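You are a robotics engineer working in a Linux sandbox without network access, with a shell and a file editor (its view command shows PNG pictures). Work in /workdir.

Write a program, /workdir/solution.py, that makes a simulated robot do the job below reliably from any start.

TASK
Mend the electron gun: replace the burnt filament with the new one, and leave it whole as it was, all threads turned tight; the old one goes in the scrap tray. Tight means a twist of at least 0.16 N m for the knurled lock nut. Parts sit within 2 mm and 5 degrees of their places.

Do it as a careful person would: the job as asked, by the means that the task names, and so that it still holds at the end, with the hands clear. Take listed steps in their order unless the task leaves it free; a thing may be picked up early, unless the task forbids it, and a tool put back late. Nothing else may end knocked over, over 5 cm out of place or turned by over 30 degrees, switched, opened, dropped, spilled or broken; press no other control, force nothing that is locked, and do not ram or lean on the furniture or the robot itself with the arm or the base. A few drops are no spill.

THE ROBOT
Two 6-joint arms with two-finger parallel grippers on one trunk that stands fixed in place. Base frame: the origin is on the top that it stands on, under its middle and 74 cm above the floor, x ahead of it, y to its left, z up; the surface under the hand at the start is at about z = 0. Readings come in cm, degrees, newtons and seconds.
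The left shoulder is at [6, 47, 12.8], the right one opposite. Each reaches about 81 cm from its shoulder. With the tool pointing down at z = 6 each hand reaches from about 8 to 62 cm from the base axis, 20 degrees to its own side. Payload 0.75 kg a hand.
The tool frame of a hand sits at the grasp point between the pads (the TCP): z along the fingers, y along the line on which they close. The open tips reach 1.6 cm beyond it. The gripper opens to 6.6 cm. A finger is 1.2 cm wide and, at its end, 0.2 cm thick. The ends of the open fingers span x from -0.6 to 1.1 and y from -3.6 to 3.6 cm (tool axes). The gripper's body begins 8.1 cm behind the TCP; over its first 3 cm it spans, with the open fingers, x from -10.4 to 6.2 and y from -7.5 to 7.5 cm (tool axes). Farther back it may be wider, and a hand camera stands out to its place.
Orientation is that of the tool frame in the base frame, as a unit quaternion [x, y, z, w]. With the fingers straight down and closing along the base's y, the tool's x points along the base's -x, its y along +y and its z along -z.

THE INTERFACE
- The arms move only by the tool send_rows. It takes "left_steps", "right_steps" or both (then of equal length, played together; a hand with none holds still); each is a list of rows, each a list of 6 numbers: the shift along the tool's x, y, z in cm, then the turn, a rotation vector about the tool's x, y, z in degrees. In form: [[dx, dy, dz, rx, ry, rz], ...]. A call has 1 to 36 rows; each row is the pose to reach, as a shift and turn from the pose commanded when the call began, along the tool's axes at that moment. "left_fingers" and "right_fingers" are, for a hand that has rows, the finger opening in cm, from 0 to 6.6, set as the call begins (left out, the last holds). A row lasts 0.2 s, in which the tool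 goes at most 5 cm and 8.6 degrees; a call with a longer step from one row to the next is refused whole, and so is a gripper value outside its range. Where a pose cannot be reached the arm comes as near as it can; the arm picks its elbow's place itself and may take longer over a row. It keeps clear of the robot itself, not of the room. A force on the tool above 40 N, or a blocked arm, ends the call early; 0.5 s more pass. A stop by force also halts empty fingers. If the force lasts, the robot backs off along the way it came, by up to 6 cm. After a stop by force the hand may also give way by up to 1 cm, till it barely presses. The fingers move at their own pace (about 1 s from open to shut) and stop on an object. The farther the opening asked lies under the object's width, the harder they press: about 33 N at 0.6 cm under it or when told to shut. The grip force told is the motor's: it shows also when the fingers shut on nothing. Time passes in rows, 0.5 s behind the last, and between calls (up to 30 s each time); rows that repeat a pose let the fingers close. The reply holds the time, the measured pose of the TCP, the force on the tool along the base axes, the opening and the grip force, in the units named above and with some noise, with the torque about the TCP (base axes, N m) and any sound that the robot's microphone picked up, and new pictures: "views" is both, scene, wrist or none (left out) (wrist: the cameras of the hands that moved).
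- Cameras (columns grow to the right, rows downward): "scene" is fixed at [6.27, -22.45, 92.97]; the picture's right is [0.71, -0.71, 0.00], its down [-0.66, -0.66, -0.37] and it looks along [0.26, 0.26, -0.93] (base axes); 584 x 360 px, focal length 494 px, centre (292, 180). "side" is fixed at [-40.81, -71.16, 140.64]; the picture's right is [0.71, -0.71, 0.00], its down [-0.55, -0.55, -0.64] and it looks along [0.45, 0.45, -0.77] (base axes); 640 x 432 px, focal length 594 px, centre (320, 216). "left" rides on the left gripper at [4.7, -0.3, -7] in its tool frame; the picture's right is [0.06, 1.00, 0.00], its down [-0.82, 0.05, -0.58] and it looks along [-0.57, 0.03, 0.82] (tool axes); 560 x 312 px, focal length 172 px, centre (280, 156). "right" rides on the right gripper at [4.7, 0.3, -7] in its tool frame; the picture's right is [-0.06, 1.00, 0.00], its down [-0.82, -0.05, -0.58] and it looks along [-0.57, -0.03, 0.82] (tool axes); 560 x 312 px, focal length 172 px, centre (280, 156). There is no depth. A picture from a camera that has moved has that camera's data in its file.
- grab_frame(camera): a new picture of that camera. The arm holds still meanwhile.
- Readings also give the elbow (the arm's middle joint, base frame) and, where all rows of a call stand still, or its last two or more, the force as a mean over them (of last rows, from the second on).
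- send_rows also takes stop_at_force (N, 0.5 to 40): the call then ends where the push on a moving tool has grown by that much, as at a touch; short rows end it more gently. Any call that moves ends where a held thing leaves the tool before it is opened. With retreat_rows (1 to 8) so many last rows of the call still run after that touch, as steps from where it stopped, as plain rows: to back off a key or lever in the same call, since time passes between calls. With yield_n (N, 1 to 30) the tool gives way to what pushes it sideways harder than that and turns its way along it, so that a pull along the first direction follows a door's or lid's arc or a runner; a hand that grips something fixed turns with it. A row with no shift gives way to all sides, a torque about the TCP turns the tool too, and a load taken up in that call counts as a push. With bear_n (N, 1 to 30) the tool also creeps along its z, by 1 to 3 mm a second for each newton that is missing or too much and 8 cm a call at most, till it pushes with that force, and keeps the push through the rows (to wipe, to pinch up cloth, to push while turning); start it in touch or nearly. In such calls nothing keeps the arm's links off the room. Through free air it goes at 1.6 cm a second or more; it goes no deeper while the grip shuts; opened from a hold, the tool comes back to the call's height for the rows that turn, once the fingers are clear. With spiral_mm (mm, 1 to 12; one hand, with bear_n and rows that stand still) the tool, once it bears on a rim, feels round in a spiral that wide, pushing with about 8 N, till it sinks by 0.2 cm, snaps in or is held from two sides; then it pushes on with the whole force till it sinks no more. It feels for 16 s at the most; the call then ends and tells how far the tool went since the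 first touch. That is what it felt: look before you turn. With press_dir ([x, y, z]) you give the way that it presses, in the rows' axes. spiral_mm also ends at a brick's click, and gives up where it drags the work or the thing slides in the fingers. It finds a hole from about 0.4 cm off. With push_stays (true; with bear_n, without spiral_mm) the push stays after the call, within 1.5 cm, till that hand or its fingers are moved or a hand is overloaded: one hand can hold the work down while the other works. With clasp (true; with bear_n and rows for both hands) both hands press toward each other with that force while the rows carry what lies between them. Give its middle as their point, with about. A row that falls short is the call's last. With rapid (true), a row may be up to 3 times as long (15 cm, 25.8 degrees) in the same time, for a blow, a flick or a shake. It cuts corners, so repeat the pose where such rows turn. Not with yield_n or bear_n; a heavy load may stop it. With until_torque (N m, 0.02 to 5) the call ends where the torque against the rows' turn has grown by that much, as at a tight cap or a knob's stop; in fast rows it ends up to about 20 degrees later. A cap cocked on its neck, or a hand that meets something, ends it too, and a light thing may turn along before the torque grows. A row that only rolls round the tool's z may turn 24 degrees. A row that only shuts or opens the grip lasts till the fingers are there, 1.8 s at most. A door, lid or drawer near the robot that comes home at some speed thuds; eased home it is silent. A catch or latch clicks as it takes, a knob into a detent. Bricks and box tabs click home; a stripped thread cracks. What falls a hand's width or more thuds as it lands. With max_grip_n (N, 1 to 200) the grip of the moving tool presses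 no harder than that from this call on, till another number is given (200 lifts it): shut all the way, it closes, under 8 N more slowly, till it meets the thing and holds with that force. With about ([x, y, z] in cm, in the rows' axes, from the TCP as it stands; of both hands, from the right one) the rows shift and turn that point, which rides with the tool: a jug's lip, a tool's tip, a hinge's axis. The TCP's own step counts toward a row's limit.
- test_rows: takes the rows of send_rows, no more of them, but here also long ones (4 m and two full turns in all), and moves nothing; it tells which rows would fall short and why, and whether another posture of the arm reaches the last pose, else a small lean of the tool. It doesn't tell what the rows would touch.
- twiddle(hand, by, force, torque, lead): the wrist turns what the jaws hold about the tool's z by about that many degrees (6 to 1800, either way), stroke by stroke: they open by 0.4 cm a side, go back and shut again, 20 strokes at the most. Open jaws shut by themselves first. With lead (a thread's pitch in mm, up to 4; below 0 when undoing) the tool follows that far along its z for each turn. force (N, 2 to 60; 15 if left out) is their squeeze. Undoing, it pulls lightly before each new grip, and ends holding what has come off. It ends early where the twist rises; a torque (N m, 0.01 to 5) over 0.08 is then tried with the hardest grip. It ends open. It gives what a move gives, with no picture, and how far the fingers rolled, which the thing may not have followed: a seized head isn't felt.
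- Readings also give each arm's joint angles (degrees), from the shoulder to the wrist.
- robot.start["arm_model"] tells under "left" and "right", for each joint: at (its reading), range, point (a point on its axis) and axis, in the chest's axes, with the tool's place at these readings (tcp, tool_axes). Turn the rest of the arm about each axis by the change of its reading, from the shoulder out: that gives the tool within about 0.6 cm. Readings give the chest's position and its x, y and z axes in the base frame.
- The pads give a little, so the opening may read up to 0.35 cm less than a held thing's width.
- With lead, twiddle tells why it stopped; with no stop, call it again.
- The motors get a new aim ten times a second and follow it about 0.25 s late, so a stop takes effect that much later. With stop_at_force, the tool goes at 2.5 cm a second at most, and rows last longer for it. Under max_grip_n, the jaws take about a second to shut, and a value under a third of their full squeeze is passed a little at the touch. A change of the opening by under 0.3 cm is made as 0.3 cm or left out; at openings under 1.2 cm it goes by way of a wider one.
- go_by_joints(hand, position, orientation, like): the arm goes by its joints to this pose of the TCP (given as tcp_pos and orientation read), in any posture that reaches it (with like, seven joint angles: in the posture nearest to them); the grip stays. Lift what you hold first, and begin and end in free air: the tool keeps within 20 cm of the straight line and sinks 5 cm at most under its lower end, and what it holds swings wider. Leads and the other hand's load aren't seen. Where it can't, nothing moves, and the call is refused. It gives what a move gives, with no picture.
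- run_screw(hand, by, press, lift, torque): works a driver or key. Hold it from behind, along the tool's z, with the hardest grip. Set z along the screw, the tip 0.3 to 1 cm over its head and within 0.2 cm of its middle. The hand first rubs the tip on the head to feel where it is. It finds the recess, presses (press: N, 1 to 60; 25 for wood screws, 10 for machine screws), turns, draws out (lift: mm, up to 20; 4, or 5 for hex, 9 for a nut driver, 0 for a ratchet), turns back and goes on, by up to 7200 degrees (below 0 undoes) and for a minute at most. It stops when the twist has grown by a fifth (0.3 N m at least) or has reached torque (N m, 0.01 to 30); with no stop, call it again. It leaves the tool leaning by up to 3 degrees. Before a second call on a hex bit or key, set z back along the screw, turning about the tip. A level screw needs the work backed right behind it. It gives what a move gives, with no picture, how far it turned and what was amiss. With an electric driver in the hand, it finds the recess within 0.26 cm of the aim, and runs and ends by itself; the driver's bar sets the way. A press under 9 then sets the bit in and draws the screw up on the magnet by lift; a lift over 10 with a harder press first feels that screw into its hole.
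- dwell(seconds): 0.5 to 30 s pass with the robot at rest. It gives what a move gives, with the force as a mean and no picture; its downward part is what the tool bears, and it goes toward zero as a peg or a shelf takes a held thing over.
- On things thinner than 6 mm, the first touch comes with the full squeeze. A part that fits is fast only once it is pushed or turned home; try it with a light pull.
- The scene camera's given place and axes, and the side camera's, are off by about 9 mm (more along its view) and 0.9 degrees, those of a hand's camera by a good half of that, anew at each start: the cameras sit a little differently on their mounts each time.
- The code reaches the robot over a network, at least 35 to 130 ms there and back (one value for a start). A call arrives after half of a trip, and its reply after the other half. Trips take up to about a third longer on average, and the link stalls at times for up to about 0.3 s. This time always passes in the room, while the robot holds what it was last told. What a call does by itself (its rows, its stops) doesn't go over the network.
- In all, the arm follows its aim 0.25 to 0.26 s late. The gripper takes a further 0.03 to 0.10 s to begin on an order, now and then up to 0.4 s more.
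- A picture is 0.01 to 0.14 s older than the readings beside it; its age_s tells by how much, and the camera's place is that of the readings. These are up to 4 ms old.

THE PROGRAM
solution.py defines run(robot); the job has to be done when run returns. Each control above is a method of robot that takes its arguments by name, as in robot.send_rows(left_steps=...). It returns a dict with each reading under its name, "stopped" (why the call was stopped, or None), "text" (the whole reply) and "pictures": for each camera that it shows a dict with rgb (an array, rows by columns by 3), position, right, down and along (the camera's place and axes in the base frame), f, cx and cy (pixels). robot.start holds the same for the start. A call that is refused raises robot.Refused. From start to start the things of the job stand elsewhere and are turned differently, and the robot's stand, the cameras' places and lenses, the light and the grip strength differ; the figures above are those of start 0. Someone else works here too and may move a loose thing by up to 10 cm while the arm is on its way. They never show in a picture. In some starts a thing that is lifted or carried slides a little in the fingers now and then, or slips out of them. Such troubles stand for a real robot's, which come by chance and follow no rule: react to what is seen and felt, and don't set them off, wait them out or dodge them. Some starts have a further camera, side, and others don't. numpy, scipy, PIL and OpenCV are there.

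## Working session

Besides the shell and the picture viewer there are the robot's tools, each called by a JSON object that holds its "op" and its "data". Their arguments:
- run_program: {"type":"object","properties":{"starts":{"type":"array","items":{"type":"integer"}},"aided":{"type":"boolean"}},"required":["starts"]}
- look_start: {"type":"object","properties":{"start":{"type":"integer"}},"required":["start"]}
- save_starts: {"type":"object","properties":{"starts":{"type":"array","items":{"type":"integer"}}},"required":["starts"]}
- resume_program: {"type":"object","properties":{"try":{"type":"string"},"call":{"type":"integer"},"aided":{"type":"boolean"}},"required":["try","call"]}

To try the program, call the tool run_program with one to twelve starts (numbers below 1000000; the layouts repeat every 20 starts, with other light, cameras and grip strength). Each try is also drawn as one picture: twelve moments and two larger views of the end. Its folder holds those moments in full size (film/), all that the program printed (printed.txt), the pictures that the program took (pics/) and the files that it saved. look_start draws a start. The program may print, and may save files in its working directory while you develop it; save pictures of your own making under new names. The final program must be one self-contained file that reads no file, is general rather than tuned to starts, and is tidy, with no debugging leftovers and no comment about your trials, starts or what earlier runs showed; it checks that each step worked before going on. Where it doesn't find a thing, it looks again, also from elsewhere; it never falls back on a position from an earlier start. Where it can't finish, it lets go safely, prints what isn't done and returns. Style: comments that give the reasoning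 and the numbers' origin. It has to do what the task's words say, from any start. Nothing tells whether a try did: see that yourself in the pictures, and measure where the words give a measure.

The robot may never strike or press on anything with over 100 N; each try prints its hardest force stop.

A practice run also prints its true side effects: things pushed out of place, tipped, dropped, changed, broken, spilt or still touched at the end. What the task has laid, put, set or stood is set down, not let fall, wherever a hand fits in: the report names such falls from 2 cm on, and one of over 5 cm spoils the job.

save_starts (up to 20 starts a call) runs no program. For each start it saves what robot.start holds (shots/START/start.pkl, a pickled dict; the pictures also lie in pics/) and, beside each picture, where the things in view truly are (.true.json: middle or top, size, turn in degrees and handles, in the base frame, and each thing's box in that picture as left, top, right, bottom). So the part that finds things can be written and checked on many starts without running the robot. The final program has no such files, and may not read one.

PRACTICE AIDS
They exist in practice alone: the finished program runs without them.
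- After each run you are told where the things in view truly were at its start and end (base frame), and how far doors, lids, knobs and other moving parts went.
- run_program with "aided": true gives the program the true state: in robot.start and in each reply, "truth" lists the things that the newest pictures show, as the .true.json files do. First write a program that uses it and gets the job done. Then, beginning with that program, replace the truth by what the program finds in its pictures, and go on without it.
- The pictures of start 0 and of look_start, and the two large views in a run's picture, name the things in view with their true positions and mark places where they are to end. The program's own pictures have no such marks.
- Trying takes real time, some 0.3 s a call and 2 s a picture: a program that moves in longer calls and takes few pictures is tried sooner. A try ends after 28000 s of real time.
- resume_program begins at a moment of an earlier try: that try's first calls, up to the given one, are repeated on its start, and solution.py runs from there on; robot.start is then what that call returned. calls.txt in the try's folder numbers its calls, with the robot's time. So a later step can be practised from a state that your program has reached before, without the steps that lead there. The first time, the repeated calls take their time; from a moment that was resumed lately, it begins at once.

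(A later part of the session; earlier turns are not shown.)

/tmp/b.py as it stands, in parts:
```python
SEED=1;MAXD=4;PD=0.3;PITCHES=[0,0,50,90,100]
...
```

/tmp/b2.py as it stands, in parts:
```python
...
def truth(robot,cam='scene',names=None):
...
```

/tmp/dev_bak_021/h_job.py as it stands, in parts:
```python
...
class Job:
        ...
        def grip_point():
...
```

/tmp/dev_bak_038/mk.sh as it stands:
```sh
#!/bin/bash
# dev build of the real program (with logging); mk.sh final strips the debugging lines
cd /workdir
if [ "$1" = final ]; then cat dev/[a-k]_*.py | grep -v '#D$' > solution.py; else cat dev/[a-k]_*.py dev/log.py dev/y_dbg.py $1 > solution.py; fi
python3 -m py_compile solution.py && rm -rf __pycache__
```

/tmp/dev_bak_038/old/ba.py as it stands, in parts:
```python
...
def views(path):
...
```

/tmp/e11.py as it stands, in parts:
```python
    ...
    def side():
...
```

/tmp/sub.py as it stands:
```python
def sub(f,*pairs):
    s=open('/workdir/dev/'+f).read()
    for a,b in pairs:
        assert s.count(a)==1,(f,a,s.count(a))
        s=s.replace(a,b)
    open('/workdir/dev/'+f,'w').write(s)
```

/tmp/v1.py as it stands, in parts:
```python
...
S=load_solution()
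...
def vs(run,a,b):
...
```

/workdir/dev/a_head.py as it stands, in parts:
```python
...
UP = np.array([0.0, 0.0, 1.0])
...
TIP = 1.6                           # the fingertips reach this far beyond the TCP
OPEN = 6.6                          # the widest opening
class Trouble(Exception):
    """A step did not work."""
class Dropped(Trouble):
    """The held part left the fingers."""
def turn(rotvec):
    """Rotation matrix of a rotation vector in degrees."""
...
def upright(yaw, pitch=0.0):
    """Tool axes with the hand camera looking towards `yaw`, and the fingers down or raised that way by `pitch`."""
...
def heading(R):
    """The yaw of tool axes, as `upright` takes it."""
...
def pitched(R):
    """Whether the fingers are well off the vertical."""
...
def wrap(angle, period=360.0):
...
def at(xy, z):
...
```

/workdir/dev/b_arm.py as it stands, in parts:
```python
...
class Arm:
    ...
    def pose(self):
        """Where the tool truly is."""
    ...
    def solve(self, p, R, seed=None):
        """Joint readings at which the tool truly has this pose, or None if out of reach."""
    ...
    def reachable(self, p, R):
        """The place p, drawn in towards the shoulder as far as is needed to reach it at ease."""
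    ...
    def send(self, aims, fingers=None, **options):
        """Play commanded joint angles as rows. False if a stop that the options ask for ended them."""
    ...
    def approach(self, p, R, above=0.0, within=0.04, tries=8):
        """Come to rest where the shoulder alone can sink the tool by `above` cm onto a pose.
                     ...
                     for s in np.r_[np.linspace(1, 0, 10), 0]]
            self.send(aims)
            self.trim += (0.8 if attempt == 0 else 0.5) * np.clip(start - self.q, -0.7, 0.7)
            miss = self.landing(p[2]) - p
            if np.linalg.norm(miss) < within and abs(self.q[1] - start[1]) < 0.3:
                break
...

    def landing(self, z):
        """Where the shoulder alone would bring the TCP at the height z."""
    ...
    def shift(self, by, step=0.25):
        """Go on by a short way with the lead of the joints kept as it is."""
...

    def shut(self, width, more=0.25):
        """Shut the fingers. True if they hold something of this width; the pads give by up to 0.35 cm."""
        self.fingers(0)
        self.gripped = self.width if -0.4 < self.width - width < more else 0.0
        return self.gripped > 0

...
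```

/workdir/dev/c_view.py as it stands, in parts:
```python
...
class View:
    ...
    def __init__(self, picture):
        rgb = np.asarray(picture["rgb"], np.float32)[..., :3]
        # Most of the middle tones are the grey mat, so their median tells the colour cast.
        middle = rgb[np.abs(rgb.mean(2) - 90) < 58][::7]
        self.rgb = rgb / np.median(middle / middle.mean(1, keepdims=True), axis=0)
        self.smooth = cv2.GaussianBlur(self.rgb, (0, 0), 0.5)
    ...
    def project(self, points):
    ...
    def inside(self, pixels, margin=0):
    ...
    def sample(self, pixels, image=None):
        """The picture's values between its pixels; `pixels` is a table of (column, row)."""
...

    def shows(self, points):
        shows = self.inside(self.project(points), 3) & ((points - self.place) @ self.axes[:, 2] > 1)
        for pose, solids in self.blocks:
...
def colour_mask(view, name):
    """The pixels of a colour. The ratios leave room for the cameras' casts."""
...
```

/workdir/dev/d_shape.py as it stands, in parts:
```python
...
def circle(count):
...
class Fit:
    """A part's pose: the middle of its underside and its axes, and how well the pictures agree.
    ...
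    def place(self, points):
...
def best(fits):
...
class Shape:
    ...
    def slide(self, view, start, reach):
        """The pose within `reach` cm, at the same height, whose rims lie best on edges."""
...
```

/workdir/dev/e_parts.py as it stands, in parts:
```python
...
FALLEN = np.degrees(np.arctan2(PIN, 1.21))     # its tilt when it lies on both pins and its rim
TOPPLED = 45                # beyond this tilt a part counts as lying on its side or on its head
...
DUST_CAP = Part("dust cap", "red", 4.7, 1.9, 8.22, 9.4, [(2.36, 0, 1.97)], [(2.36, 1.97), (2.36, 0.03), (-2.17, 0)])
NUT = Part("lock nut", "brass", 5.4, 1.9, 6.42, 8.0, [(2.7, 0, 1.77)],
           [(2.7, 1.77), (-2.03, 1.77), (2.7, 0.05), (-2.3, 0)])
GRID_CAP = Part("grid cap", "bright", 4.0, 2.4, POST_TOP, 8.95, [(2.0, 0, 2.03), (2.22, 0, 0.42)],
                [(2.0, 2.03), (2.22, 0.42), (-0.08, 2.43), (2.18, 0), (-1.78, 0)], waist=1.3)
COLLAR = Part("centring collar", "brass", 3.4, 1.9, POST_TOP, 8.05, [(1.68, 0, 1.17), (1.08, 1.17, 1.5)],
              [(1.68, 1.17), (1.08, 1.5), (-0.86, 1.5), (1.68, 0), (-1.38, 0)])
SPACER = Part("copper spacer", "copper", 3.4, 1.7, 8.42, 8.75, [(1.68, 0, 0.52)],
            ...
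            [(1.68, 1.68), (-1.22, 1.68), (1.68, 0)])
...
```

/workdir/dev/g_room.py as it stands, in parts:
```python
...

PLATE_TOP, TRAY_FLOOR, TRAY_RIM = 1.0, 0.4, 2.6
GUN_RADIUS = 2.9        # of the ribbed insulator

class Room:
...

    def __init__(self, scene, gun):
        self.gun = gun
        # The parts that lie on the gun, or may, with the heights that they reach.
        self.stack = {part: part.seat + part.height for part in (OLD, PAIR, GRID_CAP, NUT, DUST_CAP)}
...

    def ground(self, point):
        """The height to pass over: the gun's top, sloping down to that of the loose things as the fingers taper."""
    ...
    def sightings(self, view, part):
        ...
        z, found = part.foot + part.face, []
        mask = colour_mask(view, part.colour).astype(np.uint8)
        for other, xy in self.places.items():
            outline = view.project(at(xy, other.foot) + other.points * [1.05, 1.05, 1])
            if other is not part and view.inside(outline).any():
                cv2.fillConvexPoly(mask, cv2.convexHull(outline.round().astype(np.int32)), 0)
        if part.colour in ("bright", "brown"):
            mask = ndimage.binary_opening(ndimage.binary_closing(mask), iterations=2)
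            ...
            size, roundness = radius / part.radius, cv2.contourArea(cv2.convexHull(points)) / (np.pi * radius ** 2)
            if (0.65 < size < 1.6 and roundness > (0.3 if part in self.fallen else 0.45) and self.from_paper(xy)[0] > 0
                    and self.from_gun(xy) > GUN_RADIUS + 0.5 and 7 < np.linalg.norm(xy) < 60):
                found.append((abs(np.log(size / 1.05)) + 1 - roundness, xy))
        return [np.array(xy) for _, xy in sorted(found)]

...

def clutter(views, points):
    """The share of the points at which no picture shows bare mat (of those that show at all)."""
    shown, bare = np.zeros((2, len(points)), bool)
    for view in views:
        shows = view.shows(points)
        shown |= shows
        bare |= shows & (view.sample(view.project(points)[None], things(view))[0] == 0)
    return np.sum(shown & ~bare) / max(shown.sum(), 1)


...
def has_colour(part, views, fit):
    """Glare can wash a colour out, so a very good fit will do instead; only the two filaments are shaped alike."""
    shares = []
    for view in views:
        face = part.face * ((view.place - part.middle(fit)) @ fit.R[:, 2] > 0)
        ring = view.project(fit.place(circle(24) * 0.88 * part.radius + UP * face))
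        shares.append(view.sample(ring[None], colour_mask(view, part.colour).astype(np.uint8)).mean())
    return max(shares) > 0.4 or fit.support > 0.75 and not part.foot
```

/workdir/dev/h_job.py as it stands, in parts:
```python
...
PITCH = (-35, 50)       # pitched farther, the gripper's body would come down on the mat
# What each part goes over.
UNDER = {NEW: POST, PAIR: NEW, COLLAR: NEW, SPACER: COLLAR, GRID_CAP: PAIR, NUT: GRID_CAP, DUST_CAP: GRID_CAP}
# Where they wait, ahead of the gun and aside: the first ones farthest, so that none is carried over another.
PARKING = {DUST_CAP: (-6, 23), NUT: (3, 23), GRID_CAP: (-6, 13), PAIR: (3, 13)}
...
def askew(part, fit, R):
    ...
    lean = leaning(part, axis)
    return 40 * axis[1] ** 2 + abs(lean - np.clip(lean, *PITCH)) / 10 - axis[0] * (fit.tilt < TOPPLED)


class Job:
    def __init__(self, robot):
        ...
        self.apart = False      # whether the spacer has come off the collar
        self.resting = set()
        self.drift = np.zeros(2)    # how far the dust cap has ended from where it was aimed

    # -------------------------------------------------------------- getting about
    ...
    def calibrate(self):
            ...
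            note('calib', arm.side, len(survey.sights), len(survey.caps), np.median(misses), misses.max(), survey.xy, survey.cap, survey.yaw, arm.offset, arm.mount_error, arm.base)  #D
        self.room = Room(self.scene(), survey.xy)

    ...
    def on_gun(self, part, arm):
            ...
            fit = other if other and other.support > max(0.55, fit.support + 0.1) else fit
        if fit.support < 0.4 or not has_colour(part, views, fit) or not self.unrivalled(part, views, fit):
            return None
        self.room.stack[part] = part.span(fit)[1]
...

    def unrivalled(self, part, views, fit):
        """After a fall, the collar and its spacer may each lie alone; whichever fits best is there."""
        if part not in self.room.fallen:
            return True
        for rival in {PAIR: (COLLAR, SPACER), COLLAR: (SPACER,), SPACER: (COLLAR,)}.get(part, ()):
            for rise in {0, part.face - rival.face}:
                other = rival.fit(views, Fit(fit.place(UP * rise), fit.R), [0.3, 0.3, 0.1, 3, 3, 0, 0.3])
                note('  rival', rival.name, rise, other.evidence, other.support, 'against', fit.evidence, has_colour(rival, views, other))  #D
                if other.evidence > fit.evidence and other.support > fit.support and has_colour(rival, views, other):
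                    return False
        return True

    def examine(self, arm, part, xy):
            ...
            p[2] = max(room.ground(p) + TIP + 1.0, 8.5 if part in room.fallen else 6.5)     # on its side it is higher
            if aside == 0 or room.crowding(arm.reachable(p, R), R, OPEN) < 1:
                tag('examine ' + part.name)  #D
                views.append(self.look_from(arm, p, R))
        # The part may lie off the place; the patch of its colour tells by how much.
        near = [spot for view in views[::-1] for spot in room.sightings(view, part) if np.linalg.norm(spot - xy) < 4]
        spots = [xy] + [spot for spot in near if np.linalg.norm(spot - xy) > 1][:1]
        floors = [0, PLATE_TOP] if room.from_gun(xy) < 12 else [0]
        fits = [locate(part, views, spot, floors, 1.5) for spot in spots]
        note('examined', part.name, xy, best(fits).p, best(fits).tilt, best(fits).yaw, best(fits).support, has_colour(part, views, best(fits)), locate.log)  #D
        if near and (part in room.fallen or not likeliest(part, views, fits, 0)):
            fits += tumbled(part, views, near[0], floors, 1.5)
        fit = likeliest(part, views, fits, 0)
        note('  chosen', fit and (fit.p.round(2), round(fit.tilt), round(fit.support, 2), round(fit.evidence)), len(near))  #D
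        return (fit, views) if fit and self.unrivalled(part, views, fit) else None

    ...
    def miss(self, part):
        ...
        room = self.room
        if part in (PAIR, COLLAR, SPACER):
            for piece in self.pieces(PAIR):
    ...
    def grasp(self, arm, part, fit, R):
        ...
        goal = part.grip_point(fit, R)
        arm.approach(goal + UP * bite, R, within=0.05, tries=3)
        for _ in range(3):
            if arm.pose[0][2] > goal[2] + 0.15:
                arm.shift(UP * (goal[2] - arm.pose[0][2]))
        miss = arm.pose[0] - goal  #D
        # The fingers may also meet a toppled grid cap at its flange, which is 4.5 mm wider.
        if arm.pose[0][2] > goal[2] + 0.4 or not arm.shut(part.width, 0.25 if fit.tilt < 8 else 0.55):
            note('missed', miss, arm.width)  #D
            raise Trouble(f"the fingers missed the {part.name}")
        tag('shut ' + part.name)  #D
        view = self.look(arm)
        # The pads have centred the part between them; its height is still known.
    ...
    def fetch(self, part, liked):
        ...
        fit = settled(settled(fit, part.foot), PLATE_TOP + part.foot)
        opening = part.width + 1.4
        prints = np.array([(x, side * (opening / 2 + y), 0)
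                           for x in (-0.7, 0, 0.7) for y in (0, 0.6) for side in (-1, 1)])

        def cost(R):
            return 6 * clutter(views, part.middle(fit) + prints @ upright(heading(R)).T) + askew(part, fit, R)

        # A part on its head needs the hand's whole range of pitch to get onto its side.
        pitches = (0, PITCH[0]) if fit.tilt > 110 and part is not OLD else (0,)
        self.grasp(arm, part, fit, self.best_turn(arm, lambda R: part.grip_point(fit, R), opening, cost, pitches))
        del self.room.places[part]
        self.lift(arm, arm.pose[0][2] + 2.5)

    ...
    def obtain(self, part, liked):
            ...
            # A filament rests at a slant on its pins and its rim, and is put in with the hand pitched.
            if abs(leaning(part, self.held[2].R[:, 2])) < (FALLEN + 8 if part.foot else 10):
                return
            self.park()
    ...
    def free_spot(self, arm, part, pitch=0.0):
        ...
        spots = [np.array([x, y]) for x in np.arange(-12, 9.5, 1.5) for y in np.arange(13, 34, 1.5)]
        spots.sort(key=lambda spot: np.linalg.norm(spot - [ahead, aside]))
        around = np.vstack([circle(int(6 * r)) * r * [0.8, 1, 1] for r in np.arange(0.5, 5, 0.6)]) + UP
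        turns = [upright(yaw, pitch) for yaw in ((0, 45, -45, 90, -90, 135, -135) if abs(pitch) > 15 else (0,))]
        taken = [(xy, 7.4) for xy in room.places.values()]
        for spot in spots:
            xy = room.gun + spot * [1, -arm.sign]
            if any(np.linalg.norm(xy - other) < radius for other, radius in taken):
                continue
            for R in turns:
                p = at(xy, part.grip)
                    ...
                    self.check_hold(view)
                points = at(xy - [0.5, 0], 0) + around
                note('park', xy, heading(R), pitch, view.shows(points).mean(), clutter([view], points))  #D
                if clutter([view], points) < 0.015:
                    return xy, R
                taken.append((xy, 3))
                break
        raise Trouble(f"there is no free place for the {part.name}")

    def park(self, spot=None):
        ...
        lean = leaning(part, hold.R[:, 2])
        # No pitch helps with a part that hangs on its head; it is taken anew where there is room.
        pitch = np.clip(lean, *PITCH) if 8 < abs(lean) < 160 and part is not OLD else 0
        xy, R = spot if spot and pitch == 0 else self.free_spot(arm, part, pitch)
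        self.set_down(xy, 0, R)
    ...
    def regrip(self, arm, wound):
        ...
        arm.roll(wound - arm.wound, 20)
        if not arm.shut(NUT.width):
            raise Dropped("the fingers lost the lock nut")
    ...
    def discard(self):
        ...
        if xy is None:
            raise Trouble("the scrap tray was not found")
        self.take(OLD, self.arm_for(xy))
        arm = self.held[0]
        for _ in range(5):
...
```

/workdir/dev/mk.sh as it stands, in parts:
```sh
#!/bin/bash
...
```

View /tmp/m.png

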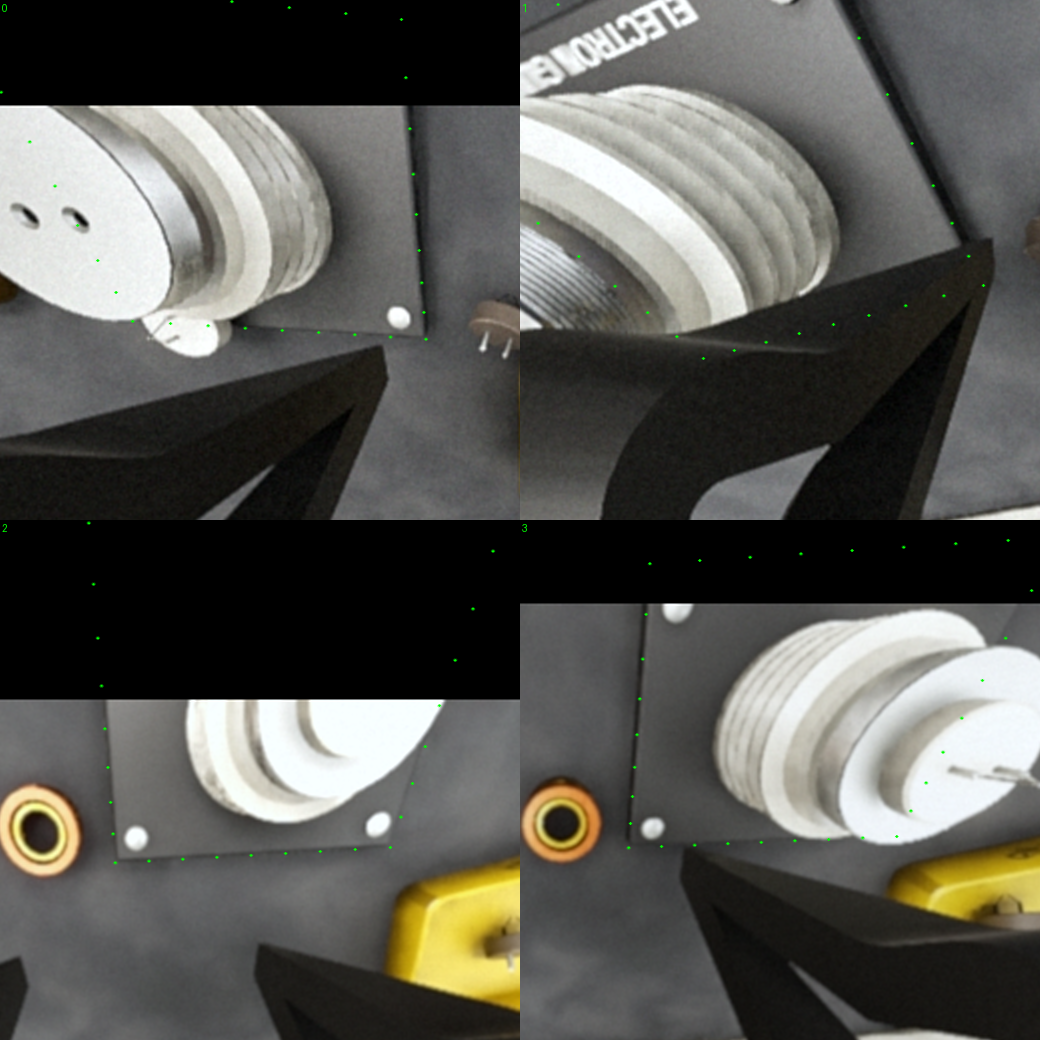

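```bash
cd /workdir; cat > /tmp/ed4.py <<'EOF'
import sys; sys.path.insert(0,'/tmp')
from sub import sub
sub('b_arm.py',('''            self.send(aims)
            self.trim +=''','''            self.send(aims)
            if self.presses():
                raise Trouble(f"something is in the way of the {self.side} hand")
            self.trim +='''),
('''    def landing(self''','''    def presses(self):
        """Whether the tool bears on something. On the way down, friction alone reads up to 5 N."""
        return self.force[2] > 11

    def landing(self'''),
('''    def shut(self, width, more=0.25):
        """Shut the fingers. True if they hold something of this width; the pads give by up to 0.35 cm."""
        self.fingers(0)
        self.gripped = self.width if -0.4 < self.width - width < more else 0.0
''','''    def shut(self, least, most):
        """Shut the fingers. True if they hold something of such a width; the pads give by up to 0.35 cm."""
        self.fingers(0)
        self.gripped = self.width if least - 0.4 < self.width < most + 0.25 else 0.0
'''))
sub('c_view.py',('''        # Most of the middle tones are the grey mat, so their median tells the colour cast.
        middle = rgb[np.abs(rgb.mean(2) - 90) < 58][::7]
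''','''        # Most of the dull middle tones are the grey mat, so their median tells the colour cast.
        middle = rgb[(np.abs(rgb.mean(2) - 90) < 58) & (rgb.max(2) < 1.8 * rgb.min(2))][::7]
'''),
('''    def shows(self, points):
        shows = self.inside''','''    def silhouette(self, points):
        """A mask of the pixels that a body with these corners covers."""
        mask, pixels = np.zeros(self.rgb.shape[:2], np.uint8), self.project(points)
        if self.inside(pixels).any():
            cv2.fillConvexPoly(mask, cv2.convexHull(np.clip(pixels, -1e4, 1e4).round().astype(np.int32)), 1)
        return mask

    def shows(self, points):
        shows = self.inside'''))
sub('g_room.py',
('''PLATE_TOP, TRAY_FLOOR, TRAY_RIM = 1.0, 0.4, 2.6
''','''PLATE, PLATE_TOP = np.array([4.6, 6.0]), 1.0    # half the sides of the gun's plate, and its height
TRAY_FLOOR, TRAY_RIM = 0.4, 2.6
'''),
('''    def __init__(self, scene, gun):
        self.gun = gun
''','''    def __init__(self, scene, gun, yaw):
        self.gun, self.yaw, self.tray = gun, yaw, None
'''),
('''    def ground(self''','''    def from_plate(self, points):
        return (np.abs((np.asarray(points)[..., :2] - self.gun) @ turn(UP * self.yaw)[:2, :2]) - PLATE).max(-1)

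    def floors(self, xy):
        """The heights on which a thing that is within 2 cm of xy may lie."""
        floors = [0.0] * int(self.from_plate(xy) > -2) + [PLATE_TOP] * int(self.from_plate(xy) < 2)
        from_tray = np.inf if self.tray is None else np.linalg.norm(xy - self.tray)
        return floors * int(from_tray > 4) + [TRAY_FLOOR] * int(from_tray < 7)

    def ground(self'''),
('''        mask = colour_mask(view, part.colour).astype(np.uint8)
        for other, xy in self.places.items():
            outline = view.project(at(xy, other.foot) + other.points * [1.05, 1.05, 1])
            if other is not part and view.inside(outline).any():
                cv2.fillConvexPoly(mask, cv2.convexHull(outline.round().astype(np.int32)), 0)
''','''        mask = colour_mask(view, part.colour)
        for other, xy in self.places.items():
            if other is not part:
                mask &= view.silhouette(at(xy, other.foot) + other.points * [1.05, 1.05, 1]) == 0
'''),
('''            if (0.65 < size < 1.6 and roundness > (0.3 if part in self.fallen else 0.45) and self.from_paper(xy)[0] > 0
                    and self.from_gun(xy) > GUN_RADIUS + 0.5 and 7 < np.linalg.norm(xy) < 60):
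''','''            if (0.65 < size < 1.6 and roundness > (0.3 if part in self.fallen else 0.45)
                    and self.from_paper(xy)[0] > 0 and self.from_gun(xy) > GUN_RADIUS + 0.5
                    and 7 < np.linalg.norm(xy) < 60):
'''),
('''def clutter(views, points):
    """The share of the points at which no picture shows bare mat (of those that show at all)."""
    shown, bare = np.zeros((2, len(points)), bool)
    for view in views:
        shows = view.shows(points)
        shown |= shows
        bare |= shows & (view.sample(view.project(points)[None], things(view))[0] == 0)
    return np.sum(shown & ~bare) / max(shown.sum(), 1)
''','''class Clutter:
    """Tells from pictures where things lie on the mat."""

    def __init__(self):
        self.masks = []

    def add(self, view, known=None):
        """Take in a picture; what a body with the corners `known` covers in it tells nothing."""
        self.masks.append((view, things(view), 0 * things(view) if known is None else view.silhouette(known)))

    def share(self, points):
        """The share of the points at which no picture shows bare mat (of those that show at all)."""
        shown, bare = np.zeros((2, len(points)), bool)
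        for view, *masks in self.masks:
            thing, covered = (view.sample(view.project(points)[None], mask)[0] > 0 for mask in masks)
            shows = view.shows(points) & ~covered
            shown |= shows
            bare |= shows & ~thing
        return np.sum(shown & ~bare) / max(shown.sum(), 1)
'''),
('''    """Glare can wash a colour out, so a very good fit will do instead; only the two filaments are shaped alike."""
    shares = []
    for view in views:
        face = part.face * ((view.place - part.middle(fit)) @ fit.R[:, 2] > 0)
        ring = view.project(fit.place(circle(24) * 0.88 * part.radius + UP * face))
        shares.append(view.sample(ring[None], colour_mask(view, part.colour).astype(np.uint8)).mean())
    return max(shares) > 0.4 or fit.support > 0.75 and not part.foot
''','''    """Glare can wash a colour out, so a very good fit will do instead; only the two filaments are shaped alike."""
    def share(view, colour):
        face = part.face * ((view.place - part.middle(fit)) @ fit.R[:, 2] > 0)
        ring = view.project(fit.place(circle(24) * 0.88 * part.radius + UP * face))
        return view.sample(ring[None], colour_mask(view, colour).astype(np.uint8)).mean()

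    if max(share(view, part.colour) for view in views) > 0.4:
        return True
    return fit.support > 0.75 and not (part is NEW or part is OLD and share(views[-1], "bright") > 0.2)
'''))
sub('h_job.py',
('Room(self.scene(), survey.xy)','Room(self.scene(), survey.xy, survey.yaw)'),
('''    return 40 * axis[1] ** 2 + abs(lean - np.clip(lean, *PITCH)) / 10 - axis[0] * (fit.tilt < TOPPLED)
''','''    if abs(axis[1]) > OBLIQUE:
        return 20.0
    return 40 * axis[1] ** 2 + abs(lean - np.clip(lean, *PITCH)) / 10 - axis[0] * (fit.tilt < TOPPLED)
'''),
('''# What each part goes over.''','''OBLIQUE = 0.3           # a part whose axis points along the fingers' line by more than this turns as they shut
# What each part goes over.'''),
('''        self.resting = set()
''','''        self.resting = set()
        self.misses = []        # the places and headings at which the fingers have missed a part
'''),
('''        if fit.support < 0.4 or not has_colour(part, views, fit) or not self.unrivalled(part, views, fit):
''','''        if fit.support < 0.4 or not has_colour(part, views, fit) or self.mistaken(part, views, fit):
'''),
('''    def unrivalled(self, part, views, fit):
        """After a fall, the collar and its spacer may each lie alone; whichever fits best is there."""
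        if part not in self.room.fallen:
            return True
        for rival in {PAIR: (COLLAR, SPACER), COLLAR: (SPACER,), SPACER: (COLLAR,)}.get(part, ()):
            for rise in {0, part.face - rival.face}:
                other = rival.fit(views, Fit(fit.place(UP * rise), fit.R), [0.3, 0.3, 0.1, 3, 3, 0, 0.3])
                note('  rival', rival.name, rise, other.evidence, other.support, 'against', fit.evidence, has_colour(rival, views, other))  #D
                if other.evidence > fit.evidence and other.support > fit.support and has_colour(rival, views, other):
                    return False
        return True
''','''    def mistaken(self, part, views, fit):
        """After a fall, the collar and its spacer may lie together or alone; whichever fits best is there."""
        for rival in RINGS if part in RINGS and part in self.room.fallen else ():
            start = Fit(fit.p, fit.R)
            other = best(rival.fit(views, start, [0.5, 0.5, 0.1, 3, 3, 0, 0.3], guess=guess)
                         for guess in (start, rival.slide(views[-1], start, 1.0)))
            note('  rival', rival.name, other.evidence, other.support, 'against', fit.evidence, fit.support, has_colour(rival, views, other))  #D
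            if (rival is not part and other.evidence > fit.evidence and other.support > fit.support
                    and has_colour(rival, views, other)):
                return True
        return False
'''),
('if part in (PAIR, COLLAR, SPACER):','if part in RINGS:'),
('''# Where they wait''','''RINGS = (PAIR, COLLAR, SPACER)
# Where they wait'''),
('''            if aside == 0 or room.crowding(arm.reachable(p, R), R, OPEN) < 1:
                tag('examine ' + part.name)  #D
                views.append(self.look_from(arm, p, R))
''','''            for higher in (0, 3, 6):
                if aside == 0 or room.crowding(arm.reachable(p + UP * higher, R), R, OPEN) < 1:
                    tag('examine ' + part.name)  #D
                    views.append(self.look_from(arm, p + UP * higher, R))
                    break
'''),
('''        floors = [0, PLATE_TOP] if room.from_gun(xy) < 12 else [0]
        fits = [locate(part, views, spot, floors, 1.5) for spot in spots]
''','''        floors = {spot.tobytes(): 0 for spot in spots}
        fits = [locate(part, views, spot, room.floors(spot), 1.5) for spot in spots]
'''),
('''        floors = {spot.tobytes(): 0 for spot in spots}
''',''),
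('''            fits += tumbled(part, views, near[0], floors, 1.5)
        fit = likeliest(part, views, fits, 0)
''','''            fits += tumbled(part, views, near[0], room.floors(near[0]), 1.5)
        fit = likeliest(part, views, fits, min(room.floors(spots[-1])))
        if fit and part.foot and FALLEN + 7 < fit.tilt < 60:
            # A filament cannot rest so; but it does rest the other way up, on its rim and its wire, at 132 degrees.
            fit = Fit(fit.place(UP * part.face), fit.R @ turn([180, 0, 0]), fit.swell, fit.support)
'''),
('''        return (fit, views) if fit and self.unrivalled(part, views, fit) else None''','''        return (fit, views) if fit and not self.mistaken(part, views, fit) else None'''),
('''        arm.approach(goal + UP * bite, R, within=0.05, tries=3)
        for _ in range(3):
            if arm.pose[0][2] > goal[2] + 0.15:
                arm.shift(UP * (goal[2] - arm.pose[0][2]))
        miss = arm.pose[0] - goal  #D
        # The fingers may also meet a toppled grid cap at its flange, which is 4.5 mm wider.
        if arm.pose[0][2] > goal[2] + 0.4 or not arm.shut(part.width, 0.25 if fit.tilt < 8 else 0.55):
''','''        arm.approach(goal + UP * bite, R, within=0.05, tries=3)
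        for _ in range(3):
            if arm.pose[0][2] > goal[2] + 0.15 and not arm.presses():
                arm.shift(UP * (goal[2] - arm.pose[0][2]))
        miss = arm.pose[0] - goal  #D
        # The fingers may also meet a toppled grid cap at its flange, which is 4.5 mm wider.
        least, most = part.width, part.width + 0.3 * (fit.tilt > 8)
        if abs(fit.R[:, 2] @ R[:, 1]) > OBLIQUE:
            least, most = part.face, most + 0.4
        if arm.pose[0][2] > goal[2] + 0.4 or not arm.shut(least, most):
'''),
('if not arm.shut(NUT.width):','if not arm.shut(NUT.width, NUT.width):'),
('''        opening = part.width + 1.4
        prints = np.array([(x, side * (opening / 2 + y), 0)
                           for x in (-0.7, 0, 0.7) for y in (0, 0.6) for side in (-1, 1)])

        def cost(R):
            return 6 * clutter(views, part.middle(fit) + prints @ upright(heading(R)).T) + askew(part, fit, R)

        # A part on its head needs the hand's whole range of pitch to get onto its side.
        pitches = (0, PITCH[0]) if fit.tilt > 110 and part is not OLD else (0,)
        self.grasp(arm, part, fit, self.best_turn(arm, lambda R: part.grip_point(fit, R), opening, cost, pitches))
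        del self.room.places[part]
''','''        opening, middle, clutter = part.width + 1.4, part.middle(fit), Clutter()
        for view in views:
            clutter.add(view, middle + 1.1 * (fit.place(part.hull) - middle))
        # Points in the two fingers, 5 mm and 2 cm behind their tips.
        fingers = np.array([(x, side * (opening / 2 + y * (0.2 + 0.37 * h)), TIP - h)
                            for x in (-0.7, 0, 0.7) for y in (0, 1.2) for h in (0.5, 2) for side in (-1, 1)])

        def cost(R):
            points = part.grip_point(fit, R) + fingers @ R.T
            on_plate = np.any((self.room.from_plate(points) < 0.15) & (points[:, 2] < PLATE_TOP + 0.4))
            missed = sum(np.linalg.norm(p - middle) < 2 and abs(wrap(yaw - heading(R), 180)) < 25
                         for p, yaw in self.misses)
            return 10 * clutter.share(points) + 20 * (on_plate + missed) + askew(part, fit, R)

        # A part on its head needs the hand's whole range of pitch to get onto its side.
        pitches = (0, PITCH[0]) if fit.tilt > 110 and part is not OLD else (0,)
        R = self.best_turn(arm, lambda R: part.grip_point(fit, R), opening, cost, pitches)
        self.misses.append((middle, heading(R)))
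        self.grasp(arm, part, fit, R)
        self.misses.pop()
        del self.room.places[part]
'''),
('''            if abs(leaning(part, self.held[2].R[:, 2])) < (FALLEN + 8 if part.foot else 10):
''','''            axis = self.held[2].R[:, 2]
            if abs(axis[1]) < 0.17 and abs(leaning(part, axis)) < (FALLEN + 8 if part.foot else 10):
'''),
('''        taken = [(xy, 7.4) for xy in room.places.values()]
        for spot in spots:
            xy = room.gun + spot * [1, -arm.sign]
            if any(np.linalg.norm(xy - other) < radius for other, radius in taken):
                continue
''','''        clutter = Clutter()
        for xy in sorted(room.gun + spots * [1, -arm.sign], key=lambda xy: room.read(room.to_thing, xy)[0] < 4):
            points = at(xy - [0.5, 0], 0) + around
            if any(np.linalg.norm(xy - other) < 7.4 for other in room.places.values()) or clutter.share(points) > 0.015:
                continue
'''),
('''        spots.sort(key=lambda spot: np.linalg.norm(spot - [ahead, aside]))
''','''        spots = np.array(sorted(spots, key=lambda spot: np.linalg.norm(spot - [ahead, aside])))
'''),
('''                points = at(xy - [0.5, 0], 0) + around
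                note('park', xy, heading(R), pitch, view.shows(points).mean(), clutter([view], points))  #D
                if clutter([view], points) < 0.015:
                    return xy, R
                taken.append((xy, 3))
                break
''','''                clutter.add(view)
                note('park', xy, heading(R), pitch, view.shows(points).mean(), clutter.share(points))  #D
                if clutter.share(points) <= 0.015:
                    return xy, R
                break
'''),
('''        # No pitch helps with a part that hangs on its head; it is taken anew where there is room.
        pitch = np.clip(lean, *PITCH) if 8 < abs(lean) < 160 and part is not OLD else 0
''','''        # No pitch helps with a part that hangs on its head or obliquely; it is taken anew where there is room.
        helps = 8 < abs(lean) < 160 and abs(hold.R[1, 2]) < OBLIQUE and part is not OLD
        pitch = np.clip(lean, *PITCH) if helps else 0
'''),
('''            raise Trouble("the scrap tray was not found")
''','''            raise Trouble("the scrap tray was not found")
        self.room.tray = xy
'''))
EOF
python3 /tmp/ed4.py && dev/mk.sh && sed -n '/def askew/,/^class/p' dev/h_job.py
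```

```text
def askew(part, fit, R):
    """A cost: a leaning part is best taken along the line that it fell about, so that a pitch rights it."""
    axis = fit.R[:, 2] @ R
    lean = leaning(part, axis)
    if abs(axis[1]) > OBLIQUE:
        return 20.0
    return 40 * axis[1] ** 2 + abs(lean - np.clip(lean, *PITCH)) / 10 - axis[0] * (fit.tilt < TOPPLED)


class Job:
```

```bash
cd /workdir; python3 - <<'EOF'
import sys; sys.path.insert(0,'/tmp')
from sub import sub
sub('h_job.py',('''        return 20.0
''','''        return 4 + max(0, fit.tilt - PITCH[1]) / 10     # it has to be set down and taken once more
'''))
EOF
cat > /tmp/e13.py <<'EOF'
# drop test without reassembly: the script itself opens the fingers
class Enough(Exception): pass
def drop(s,rng):
    arm,part,_=s.held; gun=s.room.gun
    pitch=rng.choice(PITCHES); a=rng.uniform(-2.3,-0.8)*arm.sign
    mid=at(gun+np.array([np.cos(a),np.sin(a)])*(rng.uniform(13,20) if pitch else rng.uniform(1,5.5)),0)
    mid[2]=max(s.room.ground(mid)+part.grip+part.foot+1.5,0 if not pitch else 7 if pitch<60 else 10)
    Rm=upright(0)
    if pitch:
        for yaw in rng.permutation(np.arange(-130,140,10)):
            q=arm.solve(mid,upright(yaw,pitch),arm.solve(mid,upright(yaw,pitch/2),arm.zero))
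            if q is not None and abs(q[4])>35 and abs(q[3])<110 and abs(q[5])<140 and s.room.crowding(mid,upright(yaw,pitch),OPEN)==0: Rm=upright(yaw,pitch); break
    s.travel(arm,mid,Rm)
    arm.fingers(OPEN); arm.fingers(OPEN)
    if pitched(Rm): s.rise(arm,mid[2]+3); s.straighten(arm)
    tag('dropped'); s.look(arm); note('DROP',part.name,mid-at(gun,0),pitch); TT(part)
    s.recover(Dropped('test drop'))
NAMES={DUST_CAP:['dust cap'],NUT:['knurled lock nut'],GRID_CAP:['grid cap'],PAIR:['centring collar','copper spacer'],COLLAR:['centring collar'],SPACER:['copper spacer'],NEW:['new filament'],OLD:['burnt filament']}
def TT(part):
    note('  T',*['%s %s y%s t%s;'%(n,t['centre'],t.get('yaw'),t.get('tilt')) for n,t in ROBOT[0].truth.items() if n in NAMES[part]])
def attempt(job,step,*a,n=4):
    failure=None
    for _ in range(n):
        if ROBOT[0].n>CAP: raise Enough
        try:
            if failure: job.recover(failure)
            step(*a); return True
        except Trouble as t: note('HITCH',t); failure=t
    try: job.recover(failure)
    except Trouble: pass
    return False
def run(robot):
    robot=Logged(robot); job=Job(robot)
    rng=np.random.default_rng(SEED+int(robot.start['pictures']['scene']['rgb'].sum())%100000)
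    job.persist(job.calibrate); out=[]
    try:
        for part in ORDER:
            n0=robot.n; piece=job.pieces(part)[-1]
            if not attempt(job,job.take,piece,job.right): out.append(part.name+' NOT TAKEN'); break
            drop(job,rng); ok=attempt(job,job.remove,part)
            tag('after'); job.look(job.right); note('RESULT',part.name,ok,robot.n-n0); TT(part); out.append('%s %s %d'%(part.name[:8],ok,robot.n-n0))
            if not ok:
                job.held=None; job.right.fingers(OPEN); job.left.fingers(OPEN)
                for p in job.pieces(part): job.room.stack.pop(p,None)
    except Enough: pass
    print('; '.join(out))
EOF
cp /tmp/e13.py dev/t_drop2.txt
(echo "SEED=1;CAP=760;PITCHES=[0,0,0,60,90,100,110];ORDER=[DUST_CAP,NUT,GRID_CAP,PAIR,NEW,DUST_CAP,GRID_CAP,NUT,PAIR,NEW]"; cat /tmp/e13.py) > /tmp/b.py; dev/mk.sh /tmp/b.py
cat > /tmp/v2.py <<'EOF'
import sys; sys.path.insert(0,'/tmp')
from v1 import *
for run,a,b,part,xy,fl in (('040_start0',301,307,S.OLD,[37.3,6.8],[0.4]),('040_start6',750,755,S.PAIR,[26.3,-10],[0])):
    V=[v for n,v in vs(run,a,b)]
    f=S.locate(part,V,np.array(xy),fl,1.5); print(f.p,f.tilt,f.support,S.has_colour(part,V,f),[S.colour_mask(v,part.colour).mean().round(4) for v in V])
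    c=S.Clutter(); c.add(V[0],f.place(part.hull)); print(c.share(f.place(S.circle(20)*4)))
EOF
python3 /tmp/v2.py
```

```text
[36.59  6.86  0.91] 33.47096235637342 0.9077938319919826 True [np.float64(0.0349)]
1.0
[ 26.4  -10.08  -0.01] 0.0 0.851963746223565 True [np.float64(0.0461), np.float64(0.0759), np.float64(0.031)]
0.0
```

{"op": "run_program", "data": {"starts": [1,5,12,15], "aided": true}}

```text
start 1: the program ran to its end; ended at 1758 s after 901 calls; force stops 0; side effects: none; picture: runs/041_start1/film.png
truly, at the start (base frame, cm): new filament middle [32.3, -2.4, 1.5], turned -5.0 degrees; dust cap middle [23.0, -0.5, 9.3], turned -90.0 degrees; knurled lock nut middle [23.0, -0.5, 7.3], turned -90.0 degrees; scrap top [36.0, 22.6, 0.4], turned -84.0 degrees; leaflet middle [53.5, -10.6, 13.3], turned -84.0 degrees; filament holder middle [23.1, 17.3, 0.8], turned -82.0 degrees; scrap tray middle [36.0, 22.6, 1.3], turned -84.0 degrees
truly, at the end (base frame, cm): new filament middle [32.3, -2.4, 1.5], turned -5.0 degrees; grid cap middle [23.0, -0.6, 8.5], turned -90.0 degrees; dust cap middle [16.0, -24.3, 1.1], turned 54.0 degrees; knurled lock nut middle [23.0, -0.5, 7.3], turned -90.0 degrees; scrap top [36.0, 22.6, 0.4], turned -84.0 degrees; filament holder middle [23.1, 17.3, 0.8], turned -82.0 degrees; scrap tray middle [36.0, 22.6, 1.3], turned -84.0 degrees; leaflet middle [53.5, -10.6, 13.3], turned -84.0 degrees; curing box door middle [45.7, 73.9, 25.2], turned to 0.0 degrees (shut 0.0, open 110.0); curing box middle [35.1, 77.0, 24.5], turned 90.0 degrees
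truly, parts that move: curing box door turns from 0 (shut) to 110 (open) degrees: 0 at the start, 0 to 0 on the way, 0 at the end
dust cap False 805

start 5: the program ran to its end; ended at 1593 s after 854 calls; force stops 0; side effects: none; picture: runs/041_start5/film.png
truly, at the start (base frame, cm): new filament middle [17.3, -5.2, 1.5], turned -43.0 degrees; dust cap middle [23.0, 4.5, 9.3], turned -90.0 degrees; knurled lock nut middle [23.0, 4.5, 7.3], turned -90.0 degrees; scrap top [12.8, 21.0, 0.4], turned -95.0 degrees; leaflet middle [45.4, 12.3, 13.3], turned -72.0 degrees; filament holder middle [24.5, 21.1, 0.8], turned -102.0 degrees; scrap tray middle [12.8, 21.0, 1.3], turned -95.0 degrees
truly, at the end (base frame, cm): new filament middle [17.3, -5.2, 1.5], turned -43.0 degrees; grid cap middle [23.0, 4.4, 8.5], turned -90.0 degrees; dust cap middle [17.2, -19.6, 1.1], turned 139.0 degrees; knurled lock nut middle [23.0, 4.5, 7.3], turned -90.0 degrees; scrap top [12.8, 21.0, 0.4], turned -95.0 degrees; filament holder middle [24.5, 21.1, 0.8], turned -102.0 degrees; scrap tray middle [12.8, 21.0, 1.3], turned -95.0 degrees; leaflet middle [45.4, 12.3, 13.3], turned -72.0 degrees

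start 12: the program ran to its end; ended at 1998 s after 1054 calls; force stops 0; side effects: eg ring on the floor; picture: runs/041_start12/film.png
truly, at the start (base frame, cm): new filament middle [25.0, -5.5, 2.5], turned 142.0 degrees; dust cap middle [23.0, -0.5, 9.3], turned -90.0 degrees; knurled lock nut middle [23.0, -0.5, 7.3], turned -90.0 degrees; scrap top [35.2, 15.7, 0.4], turned -88.0 degrees; scrap tray middle [35.2, 15.7, 1.3], turned -88.0 degrees; filament holder middle [24.2, 13.2, 0.8], turned -99.0 degrees; leaflet middle [52.1, 1.0, 13.3], turned -91.0 degrees
truly, at the end (base frame, cm): 
truly, parts that move: curing box door turns from 0 (shut) to 110 (open) degrees: 0 at the start, 0 to 0 on the way, 0 at the end
dust cap True 54; lock nut False 185; grid cap False 176; collar w True 84; new fila True 458

start 15: the program ran to its end; ended at 1625 s after 829 calls; force stops 0; side effects: none; picture: runs/041_start15/film.png
truly, at the start (base frame, cm): new filament middle [16.0, 13.2, 1.5], turned -139.0 degrees; dust cap middle [23.0, -0.5, 9.3], turned -90.0 degrees; knurled lock nut middle [23.0, -0.5, 7.3], turned -90.0 degrees; scrap top [34.8, 15.2, 0.4], turned -96.0 degrees; scrap tray middle [34.8, 15.2, 1.3], turned -96.0 degrees; filament holder middle [25.2, 12.6, 0.8], turned -95.0 degrees; leaflet middle [53.7, 10.4, 13.3], turned -94.0 degrees
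truly, at the end (base frame, cm): new filament middle [16.0, 13.2, 1.5], turned -139.0 degrees; grid cap middle [23.0, -0.4, 8.5], turned -90.0 degrees; dust cap middle [18.6, -23.8, 2.4], turned 90.0 degrees; knurled lock nut middle [23.0, -0.5, 7.3], turned -90.0 degrees; scrap top [34.8, 15.2, 0.4], turned -96.0 degrees; filament holder middle [25.2, 12.6, 0.8], turned -95.0 degrees; scrap tray middle [34.8, 15.2, 1.3], turned -96.0 degrees; curing box door middle [45.7, 73.9, 25.2], turned to 0.0 degrees (shut 0.0, open 110.0); curing box middle [35.1, 77.0, 24.5], turned 90.0 degrees
truly, parts that move: curing box door turns from 0 (shut) to 110 (open) degrees: 0 at the start, 0 to 0 on the way, 0 at the end
```

```bash
cd /workdir; F='grep -v -e "^[0-9]*: hold" -e "^[0-9]*: park" -e calib -e touch -e unscrew -e regrip'; for s in 1 5 15; do echo "-- $s"; grep -A26 DROP runs/041_start$s/notes.txt | eval $F | sed 's/np.float64//g; s/array//g; s/ True \[(.*//' | cut -c1-150 | head -20; done
```

```text
-- 1
113: DROP dust cap [-1.29 -1.61 13.15] 0
113:   T dust cap [5.0, -23.6, 1.1] y25.0 t180;
119: on gun? dust cap [-0.09 0.06 -0.44] 0.00 0.02 0.52 False [(0, 0.52), (0, 0.52), (4, 0.57)]
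119:   tumbled None
125: examined dust cap [21.74 -2.22] [22.76 -1.51 1.11] 0.00 -0.00 0.30 False [(0, 0.3), (0, 0.14), (11, 0.44)]
125:   chosen None 0
134: examined dust cap [4.54 -23.70] [5.03 -23.70 0.14] 0.00 -0.02 0.98
134:   chosen (([  5.04, -23.7 ,   2.03]), 178, (0.76), 167) 3
138: pre dust cap [0.00 0.03 -0.03] 0.41 0.91 yaw -120 True
140: HITCH the right arm was stopped: out of reach
150: examined dust cap [5.01 -23.72] [5.05 -23.71 0.07] 0.00 -0.03 0.98
150:   chosen (([  5.06, -23.71,   2.03]), 179, (0.8), 186) 3
153: pre dust cap [-0.05 0.01 -0.03] 0.35 0.97 yaw -30 True
158: gripped dust cap miss [-0.07 -0.09 0.02] w 4.58 in hand [0.56 -0.01 0.29] [-157.36 42.78 -50.18] -0.54 0.96
163: SLID? [0.01 -0.00 0.01] 0.71 0.96
177: set dust cap 98.31 True [-0.22 0.01 -0.18] 0.76/0.02/0.6 0.68/0.08/2.1 0.42/-0.02/2.0 0.35/0.05/2.8 0.13/-0.01/3.7 0.00/0.01/1.7 -0.15/0.01/5.5 -
186: examined dust cap [16.90 -24.17] [16.67 -24.92 -0.16] 0.00 0.03 0.12
186:   chosen (([ 15.37, -24.58,   2.45]), 88, (0.66), 77) 3
188: pre dust cap [-0.00 -0.02 -0.00] 90.84 0.70 yaw -0 False
195: gripped dust cap miss [-0.06 0.09 -0.04] w 4.44 in hand [0.99 -0.01 0.98] [-65.94 67.06 -71.91] 0.38 0.57
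-- 5
103: DROP dust cap [-0.16 -16.19 10.00] 90
103:   T dust cap [23.7, -14.7, 1.1] y-38.0 t0;
111: examined dust cap [23.87 -11.55] [24.97 -14.35 0.05] 0.00 -0.01 0.81
111:   chosen (([ 24.97, -14.34,   2.18]), 179, (0.72), 141) 3
113: pre dust cap [-0.02 -0.04 -0.02] -51.29 0.91 yaw -20 True
118: gripped dust cap miss [0.08 0.22 -0.02] w 4.49 in hand [0.59 0.00 0.24] [155.98 43.32 52.89] 1.73 0.84
121: SLID? [0.06 -0.01 -0.01] 0.57 0.84
136: set dust cap 93.22 True [0.28 -0.09 0.01] 1.13/0.22/1.6 0.99/0.23/2.9 0.76/0.15/3.0 0.55/0.08/0.9 0.35/0.04/2.1 0.18/0.01/1.7 0.08/0.07/2.8 0.03/
145: examined dust cap [18.34 -18.73] [18.42 -18.70 0.00] 0.00 0.00 0.15
145:   chosen (([ 17.69, -18.7 ,   2.55]), 91, (0.72), 135) 3
147: pre dust cap [-0.02 0.02 0.01] 91.67 0.74 yaw -0 False
153: gripped dust cap miss [-0.04 0.08 0.13] w 4.55 in hand [0.86 -0.02 1.11] [-68.05 70.60 -70.63] 0.45 0.71
174: set dust cap 39.56 True [0.48 -0.14 -0.06] 1.44/0.30/1.8 1.26/0.27/2.7 1.09/0.26/2.8 0.99/0.31/2.1 0.82/0.28/2.4 0.66/0.27/3.0 0.48/0.25/0.4 0.41
183: examined dust cap [18.54 -18.80] [18.54 -18.62 0.13] 0.00 -0.00 0.99
183:   chosen (([ 18.55, -18.62,   2.08]), 180, (0.84), 202) 3
185: pre dust cap [-0.07 -0.05 -0.06] 0.45 0.99 yaw -0 True
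191: gripped dust cap miss [0.04 0.26 0.11] w 4.46 in hand [0.51 0.02 0.30] [-171.07 0.62 -55.04] -0.38 1.00
210: set dust cap 94.12 True [0.29 -0.02 -0.08] 1.05/0.14/2.6 1.04/0.28/1.7 0.89/0.29/2.7 0.76/0.31/2.0 0.54/0.24/2.5 0.37/0.22/2.1 0.13/0.13/2.3 0.11
-- 15
110: DROP dust cap [1.21 -3.33 13.15] 0
110:   T dust cap [30.4, -28.9, 1.1] y132.0 t180;
116: on gun? dust cap [-0.03 0.09 -0.44] 0.00 0.06 0.48 False [(0, 0.48), (0, 0.47), (2, 0.48)]
116:   tumbled None
122: examined dust cap [24.32 -4.14] [25.17 -4.73 1.03] 0.00 -0.00 0.15 False [(0, 0.15), (0, 0.07), (4, 0.21)]
122:   chosen None 0
131: examined dust cap [29.92 -29.31] [30.31 -29.16 0.03] 0.00 -0.00 0.97
131:   chosen (([ 30.31, -29.17,   1.98]), 180, (0.82), 192) 3
134: pre dust cap [-0.01 -0.00 -0.03] 0.30 0.95 yaw 20 True
139: gripped dust cap miss [-0.02 0.02 -0.01] w 4.53 in hand [0.60 -0.01 0.14] [163.70 27.56 51.77] -0.35 0.98
161: set dust cap 94.90 True [0.54 0.19 -0.17] 1.21/0.23/3.2 1.13/0.31/3.7 0.91/0.24/3.1 0.74/0.21/2.2 0.69/0.32/3.1 0.54/0.32/1.8 0.34/0.26/2.5 0.25/
170: examined dust cap [17.76 -24.01] [17.94 -24.40 0.03] 0.00 0.04 0.15
170:   chosen (([ 16.68, -24.32,   2.44]), 90, (0.59), 80) 3
172: pre dust cap [-0.04 0.01 0.01] 92.40 0.70 yaw -0 False
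178: gripped dust cap miss [-0.11 0.10 0.07] w 4.49 in hand [0.89 -0.01 1.16] [-66.60 69.91 -71.79] 0.50 0.63
199: set dust cap 38.96 True [0.62 -0.01 -0.19] 1.30/0.21/0.4 1.13/0.19/1.1 0.97/0.18/3.4 0.89/0.25/1.5 0.71/0.22/2.2 0.55/0.21/2.7 0.35/0.16/0.5 0.28
208: examined dust cap [17.85 -24.23] [17.47 -24.16 -0.01] 0.00 -0.00 0.89
208:   chosen (([ 17.48, -24.18,   2.16]), 178, (0.73), 150) 3
211: pre dust cap [0.01 0.01 -0.02] -51.63 0.76 yaw 70 True
217: gripped dust cap miss [-0.10 0.08 0.02] w 4.55 in hand [0.63 -0.02 0.20] [71.69 127.19 22.64] 1.90 0.59
```

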